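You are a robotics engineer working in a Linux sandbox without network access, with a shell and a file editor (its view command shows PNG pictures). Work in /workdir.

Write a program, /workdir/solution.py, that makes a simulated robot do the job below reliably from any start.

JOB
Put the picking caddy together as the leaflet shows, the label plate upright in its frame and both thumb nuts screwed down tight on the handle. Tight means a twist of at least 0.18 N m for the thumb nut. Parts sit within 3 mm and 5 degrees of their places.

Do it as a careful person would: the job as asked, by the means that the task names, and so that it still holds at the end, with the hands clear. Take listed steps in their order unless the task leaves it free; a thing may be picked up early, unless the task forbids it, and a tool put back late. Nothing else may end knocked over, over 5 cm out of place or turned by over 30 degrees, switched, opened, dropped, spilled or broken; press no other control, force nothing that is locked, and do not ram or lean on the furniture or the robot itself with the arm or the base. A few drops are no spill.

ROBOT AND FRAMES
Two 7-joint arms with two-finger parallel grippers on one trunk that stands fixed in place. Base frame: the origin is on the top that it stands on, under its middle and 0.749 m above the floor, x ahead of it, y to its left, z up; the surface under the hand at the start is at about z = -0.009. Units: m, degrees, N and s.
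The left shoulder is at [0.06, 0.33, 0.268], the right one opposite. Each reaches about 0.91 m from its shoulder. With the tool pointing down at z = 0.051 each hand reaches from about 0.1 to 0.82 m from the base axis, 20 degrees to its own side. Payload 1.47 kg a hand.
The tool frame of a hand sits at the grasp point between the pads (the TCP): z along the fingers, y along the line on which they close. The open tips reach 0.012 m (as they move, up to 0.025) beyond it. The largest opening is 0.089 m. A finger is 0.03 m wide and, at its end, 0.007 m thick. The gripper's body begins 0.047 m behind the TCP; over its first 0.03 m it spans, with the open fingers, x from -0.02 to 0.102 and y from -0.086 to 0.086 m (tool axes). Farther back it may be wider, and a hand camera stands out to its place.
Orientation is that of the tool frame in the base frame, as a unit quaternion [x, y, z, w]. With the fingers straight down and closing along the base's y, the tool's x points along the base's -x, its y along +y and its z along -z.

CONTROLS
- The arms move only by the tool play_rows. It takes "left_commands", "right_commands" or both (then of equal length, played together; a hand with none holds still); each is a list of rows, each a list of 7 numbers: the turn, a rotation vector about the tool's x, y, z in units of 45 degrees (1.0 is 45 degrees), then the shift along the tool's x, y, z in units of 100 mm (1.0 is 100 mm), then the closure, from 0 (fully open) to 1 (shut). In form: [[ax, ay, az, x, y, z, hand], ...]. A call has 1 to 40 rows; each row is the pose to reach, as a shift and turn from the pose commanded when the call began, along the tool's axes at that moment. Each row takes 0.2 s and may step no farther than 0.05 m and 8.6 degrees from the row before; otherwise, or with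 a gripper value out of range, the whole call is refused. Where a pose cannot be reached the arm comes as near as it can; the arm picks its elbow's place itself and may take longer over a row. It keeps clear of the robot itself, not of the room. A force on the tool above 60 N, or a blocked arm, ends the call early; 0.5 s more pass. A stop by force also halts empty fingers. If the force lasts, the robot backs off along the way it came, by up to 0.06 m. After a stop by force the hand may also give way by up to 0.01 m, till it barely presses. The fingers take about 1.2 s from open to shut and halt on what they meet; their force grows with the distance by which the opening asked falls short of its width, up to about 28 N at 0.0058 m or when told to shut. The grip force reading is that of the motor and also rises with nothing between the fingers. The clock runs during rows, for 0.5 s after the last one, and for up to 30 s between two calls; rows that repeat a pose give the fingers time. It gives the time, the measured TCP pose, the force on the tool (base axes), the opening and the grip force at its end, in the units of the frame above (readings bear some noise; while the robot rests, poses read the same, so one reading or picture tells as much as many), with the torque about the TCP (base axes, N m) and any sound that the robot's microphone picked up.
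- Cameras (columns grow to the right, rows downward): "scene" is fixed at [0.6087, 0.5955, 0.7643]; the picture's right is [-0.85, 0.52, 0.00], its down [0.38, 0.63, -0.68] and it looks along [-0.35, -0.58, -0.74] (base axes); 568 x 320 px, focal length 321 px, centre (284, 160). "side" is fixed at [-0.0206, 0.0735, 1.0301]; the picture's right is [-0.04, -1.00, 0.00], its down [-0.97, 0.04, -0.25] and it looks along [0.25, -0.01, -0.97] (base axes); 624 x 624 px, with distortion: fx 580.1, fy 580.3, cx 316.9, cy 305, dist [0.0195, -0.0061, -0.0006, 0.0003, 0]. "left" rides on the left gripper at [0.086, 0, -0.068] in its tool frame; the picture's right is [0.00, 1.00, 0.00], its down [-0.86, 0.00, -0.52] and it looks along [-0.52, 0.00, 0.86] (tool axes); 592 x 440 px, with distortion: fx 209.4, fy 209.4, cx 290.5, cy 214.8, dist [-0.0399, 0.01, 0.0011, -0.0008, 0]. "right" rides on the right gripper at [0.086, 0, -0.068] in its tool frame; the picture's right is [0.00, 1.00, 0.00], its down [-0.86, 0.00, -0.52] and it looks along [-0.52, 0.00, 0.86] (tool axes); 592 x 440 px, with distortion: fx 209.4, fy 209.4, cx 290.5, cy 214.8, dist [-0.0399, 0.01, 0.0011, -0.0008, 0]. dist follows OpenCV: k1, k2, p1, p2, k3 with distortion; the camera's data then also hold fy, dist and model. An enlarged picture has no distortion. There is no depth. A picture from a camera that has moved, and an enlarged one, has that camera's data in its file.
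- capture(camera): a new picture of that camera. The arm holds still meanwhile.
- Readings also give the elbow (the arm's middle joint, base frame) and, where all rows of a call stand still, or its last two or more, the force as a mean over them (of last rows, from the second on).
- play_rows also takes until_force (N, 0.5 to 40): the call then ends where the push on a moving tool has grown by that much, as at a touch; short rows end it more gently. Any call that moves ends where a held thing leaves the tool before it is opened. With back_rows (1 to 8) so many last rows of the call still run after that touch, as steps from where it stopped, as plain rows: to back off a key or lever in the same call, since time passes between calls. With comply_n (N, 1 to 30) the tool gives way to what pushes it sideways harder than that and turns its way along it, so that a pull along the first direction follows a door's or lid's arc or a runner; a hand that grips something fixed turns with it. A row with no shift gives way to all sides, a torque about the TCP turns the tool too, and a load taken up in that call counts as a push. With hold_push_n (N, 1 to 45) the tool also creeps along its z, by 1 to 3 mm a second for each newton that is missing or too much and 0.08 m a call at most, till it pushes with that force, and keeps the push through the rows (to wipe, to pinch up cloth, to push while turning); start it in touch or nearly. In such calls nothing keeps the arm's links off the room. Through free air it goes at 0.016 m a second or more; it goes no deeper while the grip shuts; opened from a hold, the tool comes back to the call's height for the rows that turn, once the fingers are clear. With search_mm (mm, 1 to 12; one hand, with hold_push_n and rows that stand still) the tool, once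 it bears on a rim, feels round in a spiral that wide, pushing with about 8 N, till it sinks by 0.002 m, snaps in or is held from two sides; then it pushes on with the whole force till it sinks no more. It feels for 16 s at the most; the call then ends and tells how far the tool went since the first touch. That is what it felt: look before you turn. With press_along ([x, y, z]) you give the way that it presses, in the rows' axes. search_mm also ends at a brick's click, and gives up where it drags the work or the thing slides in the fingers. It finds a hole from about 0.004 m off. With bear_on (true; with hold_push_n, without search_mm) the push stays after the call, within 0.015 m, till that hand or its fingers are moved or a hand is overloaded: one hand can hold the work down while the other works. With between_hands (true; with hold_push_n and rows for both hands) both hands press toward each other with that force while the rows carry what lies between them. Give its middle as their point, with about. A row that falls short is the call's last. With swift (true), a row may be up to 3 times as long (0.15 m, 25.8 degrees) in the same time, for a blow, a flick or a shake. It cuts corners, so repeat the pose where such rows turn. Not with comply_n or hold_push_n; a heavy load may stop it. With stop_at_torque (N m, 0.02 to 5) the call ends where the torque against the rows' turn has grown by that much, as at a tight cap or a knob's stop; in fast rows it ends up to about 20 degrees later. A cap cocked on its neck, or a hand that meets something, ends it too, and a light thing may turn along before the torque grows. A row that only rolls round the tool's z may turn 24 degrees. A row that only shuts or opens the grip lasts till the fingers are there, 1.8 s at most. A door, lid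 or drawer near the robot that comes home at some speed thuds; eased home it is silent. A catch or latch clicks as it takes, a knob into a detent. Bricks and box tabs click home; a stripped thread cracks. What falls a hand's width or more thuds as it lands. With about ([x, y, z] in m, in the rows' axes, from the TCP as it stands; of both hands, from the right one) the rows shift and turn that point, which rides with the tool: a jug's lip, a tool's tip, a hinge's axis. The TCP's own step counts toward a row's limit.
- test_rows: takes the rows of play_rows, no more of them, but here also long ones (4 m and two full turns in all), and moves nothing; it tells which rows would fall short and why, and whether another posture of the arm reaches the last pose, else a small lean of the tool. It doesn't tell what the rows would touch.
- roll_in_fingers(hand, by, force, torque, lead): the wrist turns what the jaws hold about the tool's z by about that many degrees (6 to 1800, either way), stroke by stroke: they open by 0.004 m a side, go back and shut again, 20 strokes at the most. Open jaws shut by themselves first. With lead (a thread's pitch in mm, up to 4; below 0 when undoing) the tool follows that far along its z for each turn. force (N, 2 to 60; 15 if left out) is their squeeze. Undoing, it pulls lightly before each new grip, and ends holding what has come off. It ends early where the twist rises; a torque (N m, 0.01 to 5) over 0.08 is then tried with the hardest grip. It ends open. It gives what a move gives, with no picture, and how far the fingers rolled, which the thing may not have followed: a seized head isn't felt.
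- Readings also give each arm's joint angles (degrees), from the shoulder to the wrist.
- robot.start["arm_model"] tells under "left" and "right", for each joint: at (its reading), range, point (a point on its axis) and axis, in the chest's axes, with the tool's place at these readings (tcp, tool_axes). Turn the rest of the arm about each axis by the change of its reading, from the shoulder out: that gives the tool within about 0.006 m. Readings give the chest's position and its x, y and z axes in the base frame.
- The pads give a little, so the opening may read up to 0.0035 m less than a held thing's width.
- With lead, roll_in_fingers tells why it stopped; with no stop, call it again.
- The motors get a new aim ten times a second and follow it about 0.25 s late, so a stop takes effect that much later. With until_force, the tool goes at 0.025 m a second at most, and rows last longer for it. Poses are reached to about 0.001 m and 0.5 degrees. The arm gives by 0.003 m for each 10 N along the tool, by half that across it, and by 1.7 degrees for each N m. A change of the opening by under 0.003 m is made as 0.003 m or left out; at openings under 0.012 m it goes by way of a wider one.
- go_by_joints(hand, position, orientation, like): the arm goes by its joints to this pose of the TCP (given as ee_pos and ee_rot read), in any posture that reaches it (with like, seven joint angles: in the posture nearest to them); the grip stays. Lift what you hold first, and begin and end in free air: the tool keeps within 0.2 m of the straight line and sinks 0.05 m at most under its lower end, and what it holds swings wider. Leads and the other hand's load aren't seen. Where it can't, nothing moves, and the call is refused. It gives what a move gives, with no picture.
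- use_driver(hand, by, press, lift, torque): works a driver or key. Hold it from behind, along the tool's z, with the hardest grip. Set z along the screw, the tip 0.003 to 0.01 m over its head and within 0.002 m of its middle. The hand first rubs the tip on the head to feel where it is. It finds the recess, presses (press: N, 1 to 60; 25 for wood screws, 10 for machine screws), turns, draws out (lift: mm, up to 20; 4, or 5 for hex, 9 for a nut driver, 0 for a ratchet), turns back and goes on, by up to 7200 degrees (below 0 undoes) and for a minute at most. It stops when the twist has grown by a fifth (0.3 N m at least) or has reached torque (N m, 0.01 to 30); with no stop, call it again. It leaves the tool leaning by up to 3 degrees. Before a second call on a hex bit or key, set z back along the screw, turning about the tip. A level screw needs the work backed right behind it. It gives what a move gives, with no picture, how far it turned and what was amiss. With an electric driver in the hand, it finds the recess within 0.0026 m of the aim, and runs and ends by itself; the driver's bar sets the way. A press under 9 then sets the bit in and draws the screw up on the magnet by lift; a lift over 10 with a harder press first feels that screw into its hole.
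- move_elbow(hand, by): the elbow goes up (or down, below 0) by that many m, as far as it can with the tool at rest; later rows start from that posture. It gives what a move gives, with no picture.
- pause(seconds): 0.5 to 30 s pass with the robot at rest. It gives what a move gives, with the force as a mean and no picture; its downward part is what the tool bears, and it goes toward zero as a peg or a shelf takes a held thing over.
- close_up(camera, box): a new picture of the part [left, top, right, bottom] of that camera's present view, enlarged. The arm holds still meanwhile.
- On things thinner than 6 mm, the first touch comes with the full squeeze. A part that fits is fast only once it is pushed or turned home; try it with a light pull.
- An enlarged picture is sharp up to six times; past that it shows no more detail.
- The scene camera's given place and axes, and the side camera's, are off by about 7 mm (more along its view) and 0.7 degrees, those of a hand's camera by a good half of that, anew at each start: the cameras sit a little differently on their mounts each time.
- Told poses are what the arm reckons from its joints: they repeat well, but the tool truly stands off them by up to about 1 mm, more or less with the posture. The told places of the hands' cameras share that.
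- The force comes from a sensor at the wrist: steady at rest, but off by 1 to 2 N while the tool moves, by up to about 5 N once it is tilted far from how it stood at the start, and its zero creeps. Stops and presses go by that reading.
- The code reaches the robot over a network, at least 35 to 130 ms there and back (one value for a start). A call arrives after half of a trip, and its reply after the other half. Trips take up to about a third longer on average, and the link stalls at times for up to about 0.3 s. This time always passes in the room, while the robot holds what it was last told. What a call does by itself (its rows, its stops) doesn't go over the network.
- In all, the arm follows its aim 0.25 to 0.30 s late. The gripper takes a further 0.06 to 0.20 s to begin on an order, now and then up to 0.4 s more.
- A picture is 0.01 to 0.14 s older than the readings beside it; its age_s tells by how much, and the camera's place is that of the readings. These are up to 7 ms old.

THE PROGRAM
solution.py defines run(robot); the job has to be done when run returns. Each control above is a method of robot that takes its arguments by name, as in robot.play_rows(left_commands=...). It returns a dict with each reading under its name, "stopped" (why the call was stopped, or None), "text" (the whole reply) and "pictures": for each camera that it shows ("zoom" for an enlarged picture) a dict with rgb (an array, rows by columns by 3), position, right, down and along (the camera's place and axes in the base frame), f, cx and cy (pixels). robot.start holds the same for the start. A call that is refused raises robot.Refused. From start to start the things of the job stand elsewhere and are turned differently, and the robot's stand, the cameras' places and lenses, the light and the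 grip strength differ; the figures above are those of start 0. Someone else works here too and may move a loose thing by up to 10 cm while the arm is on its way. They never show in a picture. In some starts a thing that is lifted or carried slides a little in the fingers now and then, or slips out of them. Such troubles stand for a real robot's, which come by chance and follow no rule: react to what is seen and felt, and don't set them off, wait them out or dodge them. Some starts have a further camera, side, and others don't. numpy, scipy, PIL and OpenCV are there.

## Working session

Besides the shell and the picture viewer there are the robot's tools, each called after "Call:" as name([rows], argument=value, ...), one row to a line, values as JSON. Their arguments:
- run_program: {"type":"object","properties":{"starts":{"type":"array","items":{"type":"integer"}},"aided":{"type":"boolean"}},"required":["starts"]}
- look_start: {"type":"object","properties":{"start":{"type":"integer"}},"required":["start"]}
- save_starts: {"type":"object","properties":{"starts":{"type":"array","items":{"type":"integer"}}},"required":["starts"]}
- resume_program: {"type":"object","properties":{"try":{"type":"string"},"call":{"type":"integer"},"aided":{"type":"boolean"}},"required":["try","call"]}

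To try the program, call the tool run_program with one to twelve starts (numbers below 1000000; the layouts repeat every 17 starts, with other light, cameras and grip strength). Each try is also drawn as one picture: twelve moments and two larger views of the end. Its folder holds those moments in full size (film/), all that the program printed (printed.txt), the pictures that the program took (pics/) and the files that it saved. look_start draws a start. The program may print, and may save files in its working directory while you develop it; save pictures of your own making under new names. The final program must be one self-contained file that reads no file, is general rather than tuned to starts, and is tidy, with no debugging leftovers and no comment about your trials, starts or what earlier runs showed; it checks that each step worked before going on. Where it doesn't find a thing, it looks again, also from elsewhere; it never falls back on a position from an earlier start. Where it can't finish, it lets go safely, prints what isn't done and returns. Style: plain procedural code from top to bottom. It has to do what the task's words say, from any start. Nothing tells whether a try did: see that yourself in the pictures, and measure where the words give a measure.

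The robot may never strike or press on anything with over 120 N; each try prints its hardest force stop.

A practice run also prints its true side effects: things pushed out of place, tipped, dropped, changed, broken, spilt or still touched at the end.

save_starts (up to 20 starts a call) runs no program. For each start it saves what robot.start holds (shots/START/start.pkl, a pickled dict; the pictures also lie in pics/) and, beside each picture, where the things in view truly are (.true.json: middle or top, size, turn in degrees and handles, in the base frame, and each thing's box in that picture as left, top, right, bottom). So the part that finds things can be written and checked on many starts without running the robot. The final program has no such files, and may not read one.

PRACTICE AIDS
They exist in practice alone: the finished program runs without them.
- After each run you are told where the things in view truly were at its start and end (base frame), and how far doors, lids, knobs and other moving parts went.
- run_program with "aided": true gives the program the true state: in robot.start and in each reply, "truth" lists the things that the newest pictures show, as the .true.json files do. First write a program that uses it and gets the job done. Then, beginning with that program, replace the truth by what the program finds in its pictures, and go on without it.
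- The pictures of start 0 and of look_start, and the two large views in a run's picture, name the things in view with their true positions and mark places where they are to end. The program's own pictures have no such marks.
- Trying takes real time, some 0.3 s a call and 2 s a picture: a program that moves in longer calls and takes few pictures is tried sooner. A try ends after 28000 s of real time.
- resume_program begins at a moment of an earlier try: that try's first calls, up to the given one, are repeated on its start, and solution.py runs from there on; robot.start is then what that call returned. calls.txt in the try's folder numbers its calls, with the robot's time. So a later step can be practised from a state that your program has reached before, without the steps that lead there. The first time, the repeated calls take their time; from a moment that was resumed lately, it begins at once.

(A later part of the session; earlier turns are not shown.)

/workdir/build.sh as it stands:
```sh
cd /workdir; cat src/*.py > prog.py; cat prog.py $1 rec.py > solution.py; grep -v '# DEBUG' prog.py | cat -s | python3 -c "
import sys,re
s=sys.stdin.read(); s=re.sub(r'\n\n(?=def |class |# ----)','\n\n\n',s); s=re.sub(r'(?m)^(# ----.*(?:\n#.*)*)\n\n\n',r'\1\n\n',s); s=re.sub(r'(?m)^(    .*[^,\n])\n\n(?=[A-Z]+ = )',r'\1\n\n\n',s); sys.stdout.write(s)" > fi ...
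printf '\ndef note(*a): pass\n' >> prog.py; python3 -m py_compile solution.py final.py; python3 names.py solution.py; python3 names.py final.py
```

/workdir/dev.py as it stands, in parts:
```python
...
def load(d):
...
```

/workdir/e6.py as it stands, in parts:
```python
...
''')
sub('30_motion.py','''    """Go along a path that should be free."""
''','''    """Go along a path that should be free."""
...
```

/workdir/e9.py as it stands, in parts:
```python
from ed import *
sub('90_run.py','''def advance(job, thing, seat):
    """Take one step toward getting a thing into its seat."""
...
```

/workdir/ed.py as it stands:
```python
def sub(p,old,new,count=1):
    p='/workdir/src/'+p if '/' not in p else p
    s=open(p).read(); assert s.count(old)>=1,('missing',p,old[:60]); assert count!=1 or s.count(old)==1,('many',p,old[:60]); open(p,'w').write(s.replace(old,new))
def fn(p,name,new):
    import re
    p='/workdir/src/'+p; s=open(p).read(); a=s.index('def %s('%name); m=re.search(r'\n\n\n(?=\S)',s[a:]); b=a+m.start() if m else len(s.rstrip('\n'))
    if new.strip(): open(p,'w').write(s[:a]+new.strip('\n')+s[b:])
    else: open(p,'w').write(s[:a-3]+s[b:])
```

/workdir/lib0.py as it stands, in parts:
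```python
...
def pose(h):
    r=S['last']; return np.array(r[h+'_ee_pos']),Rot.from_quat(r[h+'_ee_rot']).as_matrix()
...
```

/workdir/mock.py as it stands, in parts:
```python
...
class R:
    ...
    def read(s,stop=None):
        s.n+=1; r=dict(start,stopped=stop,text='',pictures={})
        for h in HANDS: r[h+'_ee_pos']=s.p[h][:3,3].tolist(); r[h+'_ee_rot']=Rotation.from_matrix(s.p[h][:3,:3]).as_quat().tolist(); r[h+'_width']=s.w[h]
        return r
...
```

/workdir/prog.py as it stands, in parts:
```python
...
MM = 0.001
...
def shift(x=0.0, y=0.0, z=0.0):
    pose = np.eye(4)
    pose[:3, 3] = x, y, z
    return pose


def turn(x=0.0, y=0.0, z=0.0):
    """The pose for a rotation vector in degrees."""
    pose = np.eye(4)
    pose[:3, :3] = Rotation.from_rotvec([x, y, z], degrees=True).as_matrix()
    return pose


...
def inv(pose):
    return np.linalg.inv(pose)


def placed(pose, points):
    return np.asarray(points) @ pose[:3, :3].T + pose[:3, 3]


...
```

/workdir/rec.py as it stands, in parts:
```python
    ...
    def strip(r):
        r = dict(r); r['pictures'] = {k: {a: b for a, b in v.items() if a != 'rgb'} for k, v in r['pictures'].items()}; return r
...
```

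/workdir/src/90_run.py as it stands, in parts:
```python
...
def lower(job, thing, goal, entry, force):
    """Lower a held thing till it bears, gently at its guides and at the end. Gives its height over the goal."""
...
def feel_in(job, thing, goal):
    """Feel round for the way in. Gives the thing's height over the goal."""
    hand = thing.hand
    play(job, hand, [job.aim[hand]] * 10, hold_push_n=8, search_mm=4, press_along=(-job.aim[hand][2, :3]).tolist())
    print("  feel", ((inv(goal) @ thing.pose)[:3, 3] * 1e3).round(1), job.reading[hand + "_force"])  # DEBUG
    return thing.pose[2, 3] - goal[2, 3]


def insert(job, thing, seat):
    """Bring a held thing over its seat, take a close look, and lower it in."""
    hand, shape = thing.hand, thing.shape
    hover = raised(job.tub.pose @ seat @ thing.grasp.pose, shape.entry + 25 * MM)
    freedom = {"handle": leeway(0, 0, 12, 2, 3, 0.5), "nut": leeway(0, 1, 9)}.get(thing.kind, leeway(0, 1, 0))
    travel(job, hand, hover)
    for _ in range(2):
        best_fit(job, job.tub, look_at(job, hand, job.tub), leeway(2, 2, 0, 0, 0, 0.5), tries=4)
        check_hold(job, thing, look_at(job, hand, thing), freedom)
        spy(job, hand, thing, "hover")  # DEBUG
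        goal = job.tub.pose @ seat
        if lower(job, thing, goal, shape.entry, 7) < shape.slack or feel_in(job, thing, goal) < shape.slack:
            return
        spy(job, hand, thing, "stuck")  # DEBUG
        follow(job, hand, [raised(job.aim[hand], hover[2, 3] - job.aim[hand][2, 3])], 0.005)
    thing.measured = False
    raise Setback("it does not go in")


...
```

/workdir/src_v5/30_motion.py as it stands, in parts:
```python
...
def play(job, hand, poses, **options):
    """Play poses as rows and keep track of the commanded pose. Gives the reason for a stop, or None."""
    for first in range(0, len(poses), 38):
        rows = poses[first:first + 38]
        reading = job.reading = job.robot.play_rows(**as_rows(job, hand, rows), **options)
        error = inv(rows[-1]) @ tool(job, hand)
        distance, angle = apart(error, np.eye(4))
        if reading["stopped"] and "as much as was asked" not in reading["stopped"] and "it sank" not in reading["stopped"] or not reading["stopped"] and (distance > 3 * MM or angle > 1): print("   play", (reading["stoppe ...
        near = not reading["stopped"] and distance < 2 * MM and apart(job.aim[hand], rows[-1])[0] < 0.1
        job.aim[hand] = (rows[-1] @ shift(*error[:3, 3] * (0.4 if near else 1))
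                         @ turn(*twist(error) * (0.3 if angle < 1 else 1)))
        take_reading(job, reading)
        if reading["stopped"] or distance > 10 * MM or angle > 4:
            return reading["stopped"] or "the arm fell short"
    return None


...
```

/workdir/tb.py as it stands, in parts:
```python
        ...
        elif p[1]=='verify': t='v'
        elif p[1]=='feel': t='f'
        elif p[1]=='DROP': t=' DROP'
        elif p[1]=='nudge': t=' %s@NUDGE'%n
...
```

View /workdir/v.png

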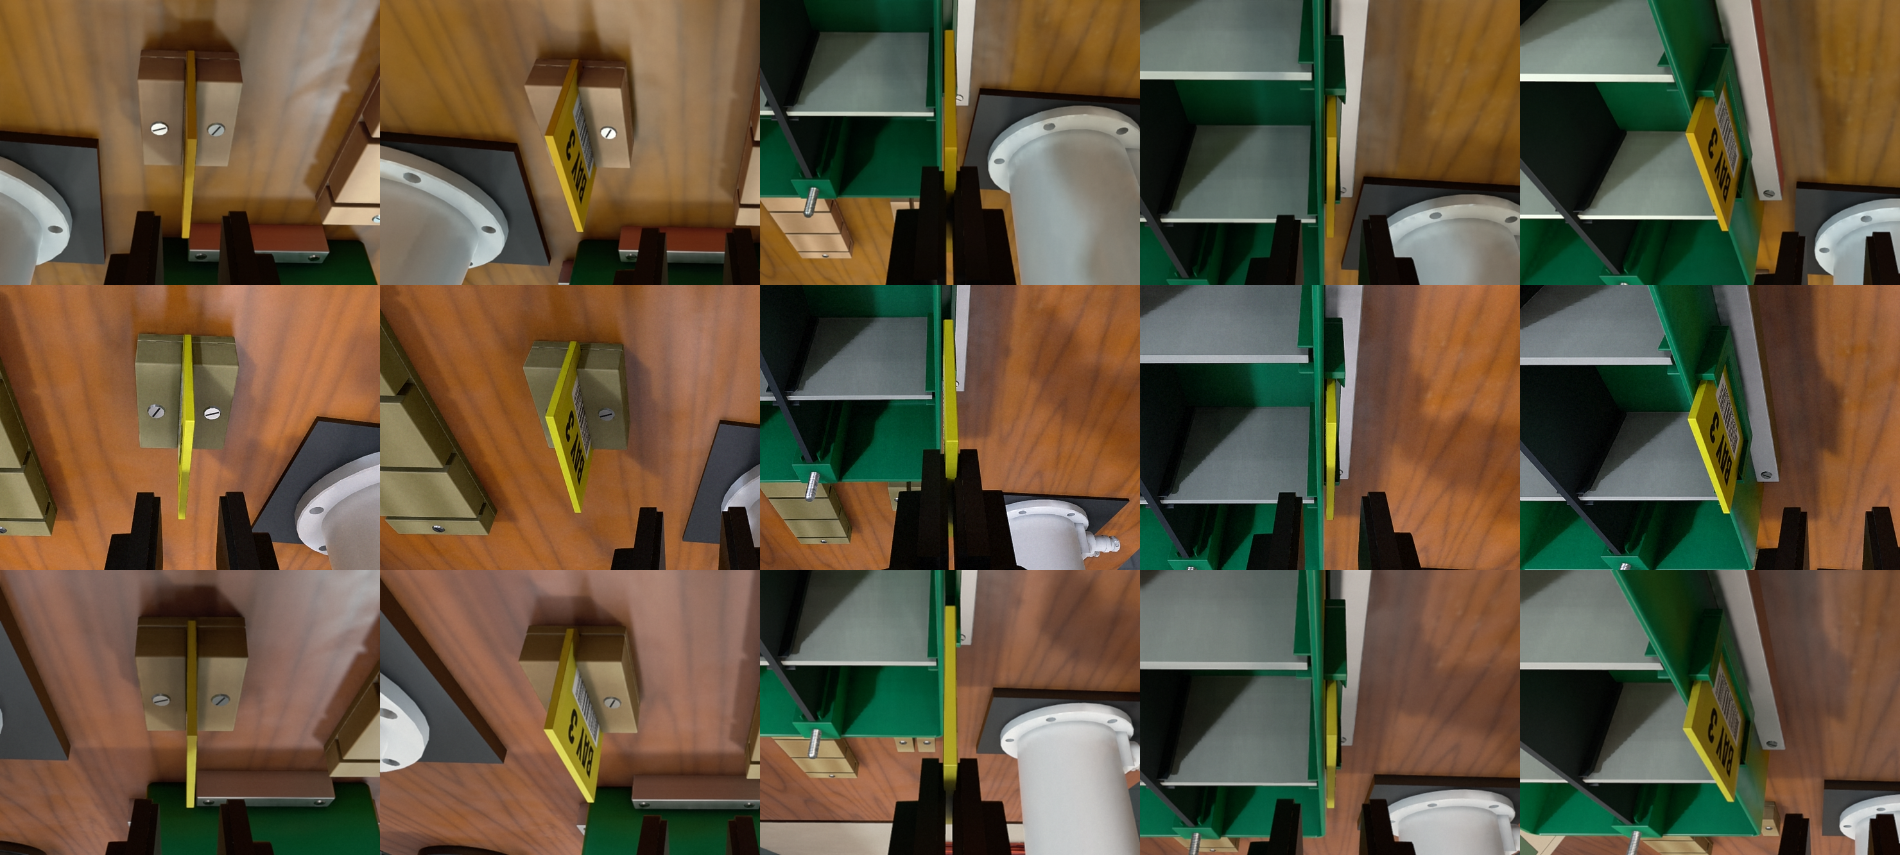

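```bash
cd /workdir && awk -F'[][]' '$2>=100 && $2<=140' runs/025_start48/log.txt | cut -c1-220; echo; awk -F'[][]' '$2>=300 && $2<=340' runs/025_start55/log.txt | cut -c1-220; echo; awk -F'[][]' '$2>=135 && $2<=285' runs/025_start46/log.txt | cut -c1-220
```

```text
[100]   refit partition  4 [ 1.5 -0.3 -0.9] [ 0.   0.  -0.1] 0.75 0.89
[100] DONE partition
[105]  plan divider right seat0.0 [  0.6   63.71   0.07 124.01   0.    -0.  ] [  0.41  47.88   0.07 139.01   0.    -0.  ] 1 0.003 [ 0.  0. 64.]
[113]   refit divider  2 [-1.1 -0.  -0.9] [ 0.  -0.  -0.9] 0.79 0.94
[115]   gripped 0.0029 [0.6, 0.0, -0.4] [ 0.3  0.5 -0.3]
[121]   refit tub  3 [ 0.3  0.5 -0. ] [-0. -0. -0.] 0.51 0.91
[123]   refit divider held 2 [ 0.   0.3 -0. ] [-0. -0. -0.] 0.83 0.5
[124]   down [ 1.5  0.6 61.8] [0.4, -0.1, -0.5] [0.01, 0.06, 0.01]
[125]    play  62.9 1.2 [11.4, 7.9, 4.0] 0.0033 []
[125]   feel [-2.2 -1.1 -0.9] [11.4, 7.9, 4.0]
[127]    play  11.6 0.6 [0.6, -0.3, -0.7] 0.018 []
[127] Setback with the divider: the arm fell short
[127] DONE divider
[129]    play  8.5 0.7 [0.8, -0.3, -0.4] 0.018 []
[134]  plan divider left seat0.3 [  0.27 -14.67   0.07 202.12  -0.    -0.  ] [  0.41 -61.69   0.07 248.54  -0.    -0.  ] 1 0.003 [ 0.  0. 64.]

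[302]  plan label right seat3.6 [  0.67  74.44   0.06 190.68   7.97  -0.68] [  0.42  73.29   0.09 190.79   7.96  -0.83] 1 0.003 [ 0.  0. 50.]
[304]    play  3.5 0.5 [-0.1, 0.3, 0.1] 0.018 []
[311]   refit label  2 [ 0.3 -0.4 -0.2] [ 0.   0.  -1.3] 0.59 0.94
[313]   gripped 0.0029 [-0.4, 0.3, 0.8] [-0.2 -0.1  0.3]
[320]   refit tub  4 [0.7 0.1 0. ] [ 0.  -0.  -0.1] 0.64 0.94
[321]   refit label held 1 [ 0.  -0.3 -0. ] [ 0. -0. -0.] 0.55 0.88
[322]   down [ 0.4 -0.5 27. ] [0.2, 0.0, 0.4] [-0.11, 0.04, -0.02]
[323]    play  26.9 2.0 [8.9, 9.7, 5.5] 0.0031 []
[323]   feel [-2.8  0.1  0.7] [8.9, 9.7, 5.5]
[325]    play  11.5 1.9 [-0.2, 0.4, 0.0] 0.018 []
[325] Setback with the label: the arm fell short
[325] DONE label
[336]  plan handle right seat7.1 [ 0.16 93.94  0.06 76.65  6.87 41.44] [  0.45  62.86   0.14 201.14 -41.77   4.39] 4 0.016 [-0.  0. 64.]

[135]  plan divider right seat1.5 [  0.4   48.7    0.07 137.09  -0.81   7.96] [  0.2    2.58   0.07 182.7   -0.74   7.97] 1 0.003 [ 0.  0. 64.]
[143]   refit divider  2 [-0.5  0.4 -0. ] [ 0.  -0.  -0.3] 0.83 0.97
[145]   gripped 0.0029 [0.5, 0.6, 0.1] [-0.1 -0.2  0. ]
[148]    play stopped in row 10 (right hand): the held thing left the tool; the commanded pose is now the measured one 188.8 15.5 [0.6, 0.6, 0.4] 0.0 ['heard: thud']
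[148] Setback with the divider: it slipped out of the fingers
[161]   search [ 0.41 -0.22 -0.01] 4 [0.68, 0.42, 0.32]
[173]   verify [ 0.35  -0.131  0.026] 4 [0.64, 0.39]
[173]   located (0.35,-0.13,0.03)t0/0.64
[179]  plan divider left hand24.1 [  0.5  -60.9    0.05 215.16 -20.51 -43.38] [  0.44 -46.58   0.22 136.58 -39.16  -0.  ] 1 0.003 [37.  0. 45.]
[187]   refit divider  2 [-0.3 -0.5  0.4] [-0.   0.  -0.1] 0.66 0.94
[188]    play  33.4 0.2 [0.0, -1.7, -1.5] 0.018 []
[188]   gripped 0.018 [0.0, -1.7, -1.5] [ 0.2  0.7 33.4]
[190] Setback with the divider: the fingers did not get it
[195]   backoff 18
[197]    play  3.5 0.2 [-0.3, 0.1, -0.6] 0.0864 []
[202]  plan divider right hand26.1 [  0.36  35.33   0.04 209.01 -42.97  20.66] [ 0.44 46.73  0.21 43.27 68.92  0.  ] 2 0.074 [-0.  0. 45.]
[210]   refit divider  2 [-0.1 -0.3 -0.7] [0.  0.  0.1] 0.73 0.94
[212]   gripped 0.0737 [0.2, 0.9, 0.3] [-0.  -0.1  0.3]
[224]   refit divider held 2 [ 0.5 -0.4 -0.5] [0.7 0.8 0.1] 0.69 0.98
[226]  plan divider left hand17.8 [  0.42 -48.5    0.2  234.65 -67.22 -11.45] [  0.44 -46.99   0.22 226.82 -45.    -0.32] 1 0.064 [-18.   0.  32.]
[233]   refit divider held 2 [-0.4 -0.4 -0.2] [-0.2 -0.1 -0. ] 0.57 0.98
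[235]   gripped 0.0641 [-1.1, -2.3, 0.1] [ 0.4  0.1 -0.1]
[250]   refit divider held 2 [ 0.1 -1.3  0. ] [-0.7 -0.6 -0. ] 0.8 0.88
[252]  plan divider right seat5.2 [  0.45  42.02   0.23 129.52  43.99  -0.11] [  0.21   2.8    0.06 182.48   0.    -0.  ] 1 0.003 [18.  0. 64.]
[259]   refit divider held 2 [-0.  0.  0.] [-0.  -0.1 -0.2] 0.78 0.86
[261]   gripped 0.0031 [0.5, 0.6, 0.0] [-0.  -0.1 -0.1]
[271]   refit tub  4 [ 0.  -0.5  0. ] [0.  0.  0.2] 0.52 0.96
[273]   refit divider held 2 [-0.   0.1 -0. ] [ 0. -0. -0.] 0.64 0.57
[274]   down [ 0.2  0.5 64.8] [-0.3, 0.9, 0.2] [-0.14, 0.08, 0.0]
[275]   feel [-1.8 -0.2 10. ] [-0.5, 1.0, 1.0]
[282]   refit divider  2 [0.7 0.3 0.2] [-0.   0.   0.7] 0.91 0.94
[282] DONE divider
[285]  plan divider right seat0.0 [  0.44  53.54   0.06 131.65   0.     0.  ] [  0.28  20.45   0.06 165.     0.    -0.  ] 1 0.003 [ 0.  0. 64.]
```

```bash
cd /workdir && python3 - <<'E'
from dev import *
for d,lo,hi in (('025_start48',124,129),('025_start55',322,326)):
    start,log=load('runs/'+d)
    for n in range(lo,hi+1):
        name,a,r=log[n-1]
        if name!='play_rows': continue
        print(n,name,np.round(a['right_commands'][-1],3),r['right_ee_pos'],r['right_ee_rot'],r['right_force'],r['right_ft_torque'],r['right_width'],r['clock'])
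        print('    ',[l for l in r['text'].split('\n') if not l.startswith(('left','right','chest','clock'))])
E
grep -h -B1 "  feel" runs/02[0-5]_*/log.txt | grep feel | awk '{print}' | cut -c1-80 | awk -F'[][]' '{split($6,f,","); if (sqrt(f[1]^2+f[2]^2)>5) print}' | wc -l;  grep -h "  feel" runs/02[0-5]_*/log.txt | wc -l
```

```text
124 play_rows [ 0.002  0.     0.001  0.003 -0.01   0.962  1.   ] [0.3361, -0.0248, 0.1298] [0.998, 0.061, 0.003, 0.0] [0.4, -0.1, -0.5] [0.01, 0.06, 0.01] 0.0029 194.9
     ["stopped in row 16 (right hand): the force on the tool changed by as much as was asked; the commanded pose now lies on the row's line, as far along as the tool got"]
125 play_rows [ 0. -0. -0. -0. -0.  0.  1.] [0.3325, -0.0282, 0.0671] [0.998, 0.06, 0.004, -0.01] [11.4, 7.9, 4.0] [0.07, 0.27, 0.15] 0.0033 215.8
     ['the right tool went since the first touch: [-0.0037, -0.0037, 0.0]']
126 play_rows [-0.    -0.    -0.     0.     0.     0.     0.797] [0.3327, -0.0281, 0.0671] [0.998, 0.061, 0.004, -0.01] [0.7, 0.0, -0.2] [0.0, 0.1, 0.01] 0.018 218.1
     []
127 play_rows [ 0.     0.     0.     0.     0.    -0.42   0.797] [0.3247, -0.0345, 0.1023] [0.998, 0.057, 0.001, -0.007] [0.6, -0.3, -0.7] [0.05, 0.1, 0.0] 0.018 219.5
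     []
129 play_rows [-0.025  0.007  1.707 -2.094  6.28  -2.304  0.797] [0.1892, -0.684, 0.3279] [0.818, -0.576, 0.003, 0.005] [0.8, -0.3, -0.4] [0.05, 0.13, 0.0] 0.018 227.7
     []
322 play_rows [ 0.     0.     0.    -0.081  0.011  0.628  1.   ] [0.1803, 0.0682, 0.1196] [0.742, 0.667, 0.052, -0.047] [0.2, 0.0, 0.4] [-0.11, 0.04, -0.02] 0.0029 474.0
     ["stopped in row 17 (right hand): the force on the tool changed by as much as was asked; the commanded pose now lies on the row's line, as far along as the tool got"]
323 play_rows [-0.  0. -0. -0. -0.  0.  1.] [0.1781, 0.0634, 0.0932] [0.737, 0.67, 0.068, -0.05] [8.9, 9.7, 5.5] [0.16, -0.32, 0.1] 0.0031 492.8
     ['the right tool went since the first touch: [-0.0022, -0.0046, 0.0006]']
324 play_rows [-0.     0.     0.    -0.     0.     0.     0.797] [0.1782, 0.0635, 0.0932] [0.738, 0.67, 0.069, -0.05] [0.0, 0.3, 0.4] [-0.06, 0.01, -0.01] 0.018 495.0
     []
325 play_rows [ 0.     0.     0.    -0.     0.    -0.32   0.797] [0.1711, 0.0518, 0.1173] [0.738, 0.671, 0.052, -0.048] [-0.2, 0.4, 0.0] [-0.07, -0.02, -0.02] 0.018 496.4
     []
326 play_rows [-0.     0.    -0.     0.     0.    -0.     0.595] [0.1711, 0.0517, 0.1171] [0.738, 0.671, 0.052, -0.048] [-0.1, 0.4, 0.2] [-0.07, -0.01, -0.02] 0.036 499.9
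     []
16
144
```

```bash
cd /workdir && cat > t32.py <<'E'
import pickle,glob,re,sys
import numpy as np
rows=[]
for d in sorted(glob.glob('runs/'+sys.argv[1]+'_*')):
    start,log=pickle.load(open(d+'/rec.pkl','rb')); kind=None; L=open(d+'/log.txt').read().split('\n')
    for l in L:
        p=l.split()
        if len(p)<2: continue
        n=int(p[0].strip('[]'))
        if p[1]=='plan': kind=p[2]
        if p[1]=='down': dn=re.findall(r'\[([^\]]*)\]',l)[1]
        if p[1]=='feel':
            r=log[n-1][2]; t=' '.join(x for x in r['text'].split('\n') if not x.startswith(('left','right','chest','clock')))
            t=re.sub(r'stopped in row \d+ \(\w+ hand\): |the \w+ tool went since the first touch|; the commanded pose.*?one','',t)
            rows.append((kind,d[5:8]+d[14:],dn.split()[2],re.findall(r'\[([^\]]*)\]',l)[1].split()[2],round(r['clock']-log[n-2][2]['clock']),re.findall(r'\[([^\]]*)\]',l)[2],t[:40]+t[40:][-28:]))
for r in sorted(rows): print(*r)
E
python3 t32.py '02[25]'
```

```text
divider 02233 62.5 -1.4 6 0.1, 0.1, 0.6 : [-0.0012, 0.0011, -0.0639] it sank andn, or is held from two sides
divider 02234 62. -1.4 6 0.2, -0.2, 0.3 : [-0.0007, 0.0003, -0.0632] it sank andn, or is held from two sides
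divider 02234 63.2 -0.7 6 0.2, 0.0, 0.4 : [-0.0007, 0.0002, -0.0636] it sank andn, or is held from two sides
divider 02235 62.7 -0.8 6 0.0, -0.1, 0.6 : [-0.0016, 0.0009, -0.0634] it sank andn, or is held from two sides
divider 02236 65. 1.1 6 -0.5, 0.3, 0.4 : [-0.0015, 0.0002, -0.063] it sank and n, or is held from two sides
divider 02236 91.3 12.4 13 0.2, 5.2, 0.6 
divider 02237 62.4 -0.4 10 0.2, -0.1, 0.6 : [-0.0038, 0.0011, 0.0] it sank and bean, or is held from two sides
divider 02238 62. -1.5 6 -0.4, 0.1, 1.0 : [-0.0011, 0.0012, -0.0629] head pan, tn, or is held from two sides
divider 02238 62.7 -0.6 21 4.1, 6.2, 6.2 : [-0.0039, -0.0003, -0.0001] head pan, tilt: [7.8, 71.2]
divider 02239 62.4 -1.2 6 -0.5, 0.0, 0.8 : [-0.001, 0.0009, -0.0636] it sank and n, or is held from two sides
divider 02239 62.5 -0.8 6 -0.1, 0.6, 1.0 : [-0.0007, 0.0008, -0.0628] it sank andn, or is held from two sides
divider 02240 62.1 -1.3 6 -0.8, -0.1, 1.4 : [-0.0026, -0.0008, -0.0636] it sank ann, or is held from two sides
divider 02240 64.7 1.7 6 -0.6, 0.0, 0.4 : [-0.0012, -0.0001, -0.0633] it sank ann, or is held from two sides
divider 02241 62.7 -0.4 21 0.3, 1.6, 8.9 : [-0.0013, -0.0002, -0.0001]
divider 02242 62.1 -1.8 21 -0.7, 3.0, 11.3 : [-0.0012, -0.0015, -0.0002]
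divider 02242 62.7 -1.3 7 -0.3, -0.1, 0.8 : [-0.0006, 0.0006, -0.0638] it sank andn, or is held from two sides
divider 02242 63.3 -0.7 6 -0.3, -0.2, 0.9 : [-0.0012, 0.0005, -0.064] it sank and n, or is held from two sides
divider 02545 61.9 -1.4 6 -0.2, -0.2, 0.8 : [-0.0004, 0.0018, -0.0633] it sank andn, or is held from two sides
divider 02546 62.3 -0.7 21 -1.2, 5.0, 7.5 : [-0.0011, -0.0019, -0.0002]
divider 02546 64.8 10. 6 -0.5, 1.0, 1.0 : [0.0001, -0.0004, -0.0549] it sank andn, or is held from two sides
divider 02547 63.4 -0.6 6 0.4, 0.5, 0.1 : [-0.0009, 0.0006, -0.0637] it sank andn, or is held from two sides
divider 02548 61.8 -0.9 21 11.4, 7.9, 4.0 : [-0.0037, -0.0037, 0.0]
divider 02549 62.7 -0.1 6 0.1, 0.0, 0.4 : [-0.0003, 0.0007, -0.0631] it sank andn, or is held from two sides
divider 02549 63.4 0.5 6 0.3, 0.3, -0.1 : [-0.0001, -0.0001, -0.0629] it sank ann, or is held from two sides
divider 02550 62.8 0.1 21 1.0, 12.5, 7.8 : [-0.0026, -0.0019, 0.0]
divider 02550 63.1 -0.5 6 -0.2, -0.3, 0.6 : [-0.0007, -0.001, -0.0632] it sank andn, or is held from two sides
divider 02551 63.4 -0.4 6 -0.2, 0.0, 0.8 : [-0.0008, 0.0004, -0.0638] it sank andn, or is held from two sides
divider 02553 65.7 2.6 6 0.0, -0.2, 0.4 : [-0.0003, 0.0006, -0.0631] it sank andn, or is held from two sides
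divider 02554 61.8 -1.1 21 -1.0, 1.4, 10.1 : [-0.0018, -0.0003, -0.0001]
divider 02555 63.1 -0.6 6 0.4, -0.1, 0.5 : [-0.0012, -0.0003, -0.0639] it sank ann, or is held from two sides
divider 02555 65.6 9.2 11 0.9, 0.0, 1.4 : [-0.0015, 0.0016, -0.0571] it sank andn, or is held from two sides
divider 02556 61.6 -1.3 6 -0.5, 0.4, 1.7 : [0.0005, 0.0014, -0.0629] it sank and n, or is held from two sides
divider 02556 62.6 -0.9 6 -0.1, 0.1, 0.8 : [-0.0006, 0.0007, -0.0633] it sank andn, or is held from two sides
handle 02553 18.7 12.1 5 0.3, 0.1, -0.3 : [0.0005, 0.0042, -0.0065] it sank and n, or is held from two sides
label 02225 27.5 -0.5 4 0.0, 0.4, 0.8 : [-0.0005, 0.0018, -0.028] it sank and n, or is held from two sides
label 02234 34.7 -1.1 20 1.1, 0.4, 7.5 : [-0.0019, 0.0, -0.0001]
label 02237 26.6 -0.7 4 -0.1, -0.4, 1.0 : [-0.0005, 0.0013, -0.0272] it sank andn, or is held from two sides
label 02238 26.5 -0.1 19 2.2, 1.0, 12.0 : [-0.0016, -0.0038, 0.0001] head pan, tilt: [7.8, 71.2]
label 02240 25.6 -1.7 19 6.0, 2.7, 5.8 : [-0.0023, -0.0036, -0.0003]
label 02241 37. 9.4 5 0.2, 0.3, 0.4 : [-0.0009, 0.0008, -0.0278] it sank andn, or is held from two sides
label 02244 26.2 -0.7 4 -0.3, 0.4, 0.7 : [-0.0002, 0.0012, -0.027] it sank and n, or is held from two sides
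label 02546 26.4 -1. 19 6.8, 4.7, 3.9 : [-0.0029, -0.0021, -0.0001]
label 02547 30.4 1.8 4 0.1, 0.4, 0.2 : [-0.0009, 0.0019, -0.0285] it sank andn, or is held from two sides
label 02554 26.8 -0.7 4 0.2, 0.0, 0.7 : [-0.0001, 0.001, -0.0276] it sank and n, or is held from two sides
label 02555 27. 0.7 19 8.9, 9.7, 5.5 : [-0.0022, -0.0046, 0.0006]
nut 02225 10.3 5.5 18 2.8, 3.4, 5.3 : [-0.0012, -0.0008, -0.0007]
nut 02233 11.4 6.7 6 -1.4, 0.6, 1.9 : [-0.0015, -0.0002, -0.0043] it sank ann, or is held from two sides
nut 02233 13. 7.5 3 -0.1, 0.1, 2.4 : [-0.0008, -0.0004, -0.0052] it sank ann, or is held from two sides
nut 02234 10.1 5.7 17 0.0, 10.1, 5.3 : [-0.0003, -0.0019, 0.0]
nut 02235 11. 5. 6 1.4, 0.9, 0.9 : [-0.0033, -0.0021, -0.0061] it sank ann, or is held from two sides
nut 02235 9.3 3.9 3 0.7, 0.7, 0.3 : [-0.0012, -0.002, -0.0052] it sank andn, or is held from two sides
nut 02236 11.9 7.5 7 -0.4, -0.8, 0.4 : [-0.0007, 0.0031, -0.0046] it sank andn, or is held from two sides
nut 02236 12.2 6.1 5 0.6, 0.4, 0.4 : [-0.004, 0.0005, -0.0061] it sank and n, or is held from two sides
nut 02237 10.2 5.1 3 -1.3, 0.5, 0.6 : [-0.0018, 0.0009, -0.0053] it sank andn, or is held from two sides
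nut 02238 10.5 4.9 4 -0.2, 0.1, 0.6 : [-0.001, 0.0011, -0.0058] head pan, tin, or is held from two sides
nut 02239 12.4 6.2 6 -0.4, -0.2, 1.3 : [-0.0016, -0.0031, -0.0061] it sank ann, or is held from two sides
nut 02240 9.5 4.9 8 -1.8, -0.2, 1.1 : [0.0019, -0.002, -0.0044] it sank and n, or is held from two sides
nut 02244 9.4 4.8 18 0.2, -4.3, 10.0 : [0.002, -0.001, -0.0002]
nut 02545 11. 6.8 6 2.4, -1.1, 0.5 : [-0.0023, -0.0008, 0.0] it sank and ben, or is held from two sides
nut 02545 12.4 6.8 3 0.2, 0.5, 0.8 : [-0.0014, -0.0006, -0.0054] it sank ann, or is held from two sides
nut 02546 10.6 6.5 17 1.5, 0.3, 1.4 : [-0.0005, -0.0014, 0.0]
nut 02547 10.1 5.2 8 2.2, 0.6, -0.6 : [-0.0002, -0.0022, -0.0048] it sank ann, or is held from two sides
nut 02547 9.4 3.8 17 -0.3, -1.1, 10.4 : [-0.0002, -0.0007, -0.0014]
nut 02548 9.8 5.1 7 0.0, -0.1, 0.5 : [-0.002, 0.0002, -0.0047] it sank and n, or is held from two sides
nut 02549 12.5 6.3 4 -0.3, 0.3, -0.3 : [-0.0012, 0.0015, -0.0061] it sank andn, or is held from two sides
nut 02550 11.1 7.2 17 9.9, 3.7, 3.4 : [-0.0023, -0.0004, 0.0]
nut 02550 12.6 7.2 4 0.6, 0.3, -0.4 : [-0.0012, 0.0, -0.0054] it sank and ben, or is held from two sides
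nut 02551 9.8 5.4 9 -0.3, -0.9, 0.0 : [0.0001, 0.0005, -0.0045] it sank and n, or is held from two sides
nut 02552 10.4 6.4 6 0.1, 1.2, -0.2 : [-0.0011, -0.0013, 0.0] it sank and ben, or is held from two sides
nut 02552 9.9 5.1 9 -2.3, -1.1, 1.8 : [0.0007, 0.0005, -0.0046] it sank and n, or is held from two sides
nut 02553 12.8 8.2 7 1.4, -0.4, 0.0 : [-0.0032, -0.0001, -0.0047] it sank ann, or is held from two sides
nut 02553 13.9 7.8 4 -0.5, 0.1, 0.3 : [-0.0025, 0.0008, -0.0061] it sank andn, or is held from two sides
nut 02554 9.9 5.3 6 -0.3, -4.1, 1.5 : [-0.0009, 0.0026, -0.0042] it sank andn, or is held from two sides
nut 02555 9.5 3.4 3 -0.1, 0.5, 0.0 : [-0.0015, 0.0013, -0.0051] it sank andn, or is held from two sides
nut 02556 9.8 5.4 9 -0.2, -0.4, 1.1 : [-0.0016, -0.0002, -0.0043] it sank ann, or is held from two sides
```

```bash
cd /workdir && cat > t33.py <<'E'
from dev import *
import re
for d in sorted(glob.glob('runs/0*')):
    try: L=open(d+'/log.txt').read()
    except: continue
    if 'slipped' not in L or 'DROP' in L: continue
    start,log=pickle.load(open(d+'/rec.pkl','rb')); tub=None
    for l in L.split('\n'):
        p=l.split()
        if len(p)<3: continue
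        n=int(p[0].strip('[]'))
        if p[1]=='found' and p[2]=='tub': tub=shift(*np.array(re.findall(r'\[([^\]]*)\]',l)[1].split(),float))@turn(z=(float(p[-1])+90)%180-90)
        if p[1]=='plan': kind,h=p[2],p[3]
        if p[1]=='gripped': g=n
        if 'slipped' in l and tub is not None:
            a,b=log[g-1][2],log[n-1][2]
            print(d[5:],kind,n-g,'t',round(b['clock']-a['clock'],1),'from',(placed(inv(tub),a[h+'_ee_pos'])*1e3).round(),'at',(placed(inv(tub),b[h+'_ee_pos'])*1e3).round(),(b['stopped'] or '')[:18],len(log[n-1][1].get(h+'_commands',[])))
E
python3 t33.py
```

```text
014_start13 partition 2 t 1.2 from [ 0.  0. 72.] at [  1.   0. 174.] stopped in row 5 ( 6
014_start13 divider 2 t 1.4 from [ 40. -42.  78.] at [ 41. -41. 174.] stopped in row 5 ( 33
014_start13 divider 2 t 1.5 from [-36. -41.  78.] at [-37. -41. 173.] stopped in row 5 ( 29
014_start13 divider 2 t 5.2 from [-39.  41.  78.] at [-39.  42. 174.] stopped in row 24  33
014_start14 divider 10 t 12.9 from [40. 42. 75.] at [40. 41. 95.] stopped in row 23  34
014_start14 divider 2 t 1.3 from [-35.  40.  76.] at [-36.  40. 172.] stopped in row 4 ( 33
014_start5 divider 2 t 1.3 from [ 62. 294.  75.] at [ 70. 280. 174.] stopped in row 4 ( 17
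016_start14 partition 2 t 1.3 from [  99. -274.   75.] at [  97. -251.  171.] stopped in row 4 ( 14
016_start19 divider 2 t 1.7 from [ 61. 294.  74.] at [ 85. 238. 172.] stopped in row 5 ( 16
016_start21 divider 2 t 1.3 from [ 60. 245.  73.] at [ 49. 237. 172.] stopped in row 4 ( 24
016_start21 divider 2 t 1.8 from [ 60. 345.  73.] at [ 32. 280. 172.] stopped in row 6 ( 25
016_start24 label 2 t 8.3 from [-50. 251.  74.] at [-82.  -3. 162.] stopped in row 38  38
016_start5 partition 2 t 3.3 from [  99. -276.   72.] at [  0.   0. 169.] stopped in row 14  15
020_start25 divider 3 t 2.4 from [ 59. 294.  74.] at [ 68. 277. 173.] stopped in row 4 ( 17
020_start25 nut 3 t 3.8 from [-165. -263.   36.] at [  10. -221.  134.] stopped in row 11  11
020_start28 divider 3 t 2.4 from [ 59. 346.  74.] at [ 57. 339. 172.] stopped in row 4 ( 16
020_start28 nut 3 t 4.2 from [ 251. -201.   31.] at [   0. -132.  145.] stopped in row 13  15
020_start30 handle 3 t 2.4 from [  26. -316.   70.] at [  38. -276.  174.] stopped in row 5 ( 16
022_start36 divider 3 t 2.6 from [ 60. 295.  74.] at [ 71. 269. 172.] stopped in row 4 ( 16
022_start40 partition 3 t 2.5 from [ 100. -274.   74.] at [ 102. -245.  172.] stopped in row 6 ( 29
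022_start40 divider 3 t 4.2 from [ 59. 297.  73.] at [ 99.  44. 172.] stopped in row 13  16
022_start40 nut 3 t 3.1 from [  10. -245.   32.] at [   8. -143.  143.] stopped in row 8 ( 10
022_start41 handle 4 t 6.0 from [ -76. -393.   73.] at [ -29. -289.  175.] stopped in row 9 ( 24
022_start41 nut 3 t 3.8 from [-111. -222.   30.] at [   1. -149.  141.] stopped in row 9 ( 14
022_start41 nut 3 t 4.2 from [  58. -186.   33.] at [162. -34. 138.] stopped in row 11  26
025_start46 divider 3 t 3.5 from [ 61. 246.  75.] at [130.  43. 173.] stopped in row 10  19
025_start55 divider 3 t 2.7 from [ 59. 295.  73.] at [ 92. 232. 172.] stopped in row 6 ( 17
```

```bash
cd /workdir && python3 - <<'E'
from ed import *
fn('90_run.py','feel_in','''
def press(job, thing, goal, **options):
    """Keep a light push down on a held thing for a while. Gives its height over the goal."""
    hand = thing.hand
    play(job, hand, [job.aim[hand]] * 25, hold_push_n=8, press_along=(-job.aim[hand][2, :3]).tolist(), **options)
    print("  feel" if options else "  press", ((inv(goal) @ thing.pose)[:3, 3] * 1e3).round(1), job.reading[hand + "_force"])  # DEBUG
    return thing.pose[2, 3] - goal[2, 3]
''')
sub('90_run.py','''        if lower(job, thing, goal, shape.entry, 7) < shape.slack or feel_in(job, thing, goal) < shape.slack:
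''','''        if (lower(job, thing, goal, shape.entry, 7) < shape.slack or press(job, thing, goal) < shape.slack
                or press(job, thing, goal, search_mm=4) < shape.slack):
''')
sub('90_run.py','''take a close look, and lower it in."""''','''take a close look, and lower it in. Where it catches, press and feel for the way."""''')
sub('30_motion.py','distance > 10 * MM or angle > 4','distance > 15 * MM or angle > 4')
sub('/workdir/tb.py',"elif p[1]=='feel': t='f'","elif p[1]=='feel': t='f'\n        elif p[1]=='play' and 'stopped' not in l and max(abs(float(x)) for x in re.findall(r'\\[([^\\]]*)\\]',l)[1].split(','))>13: t=' FORCE@'+n")
E
sh build.sh
```

```text
(no output)
```

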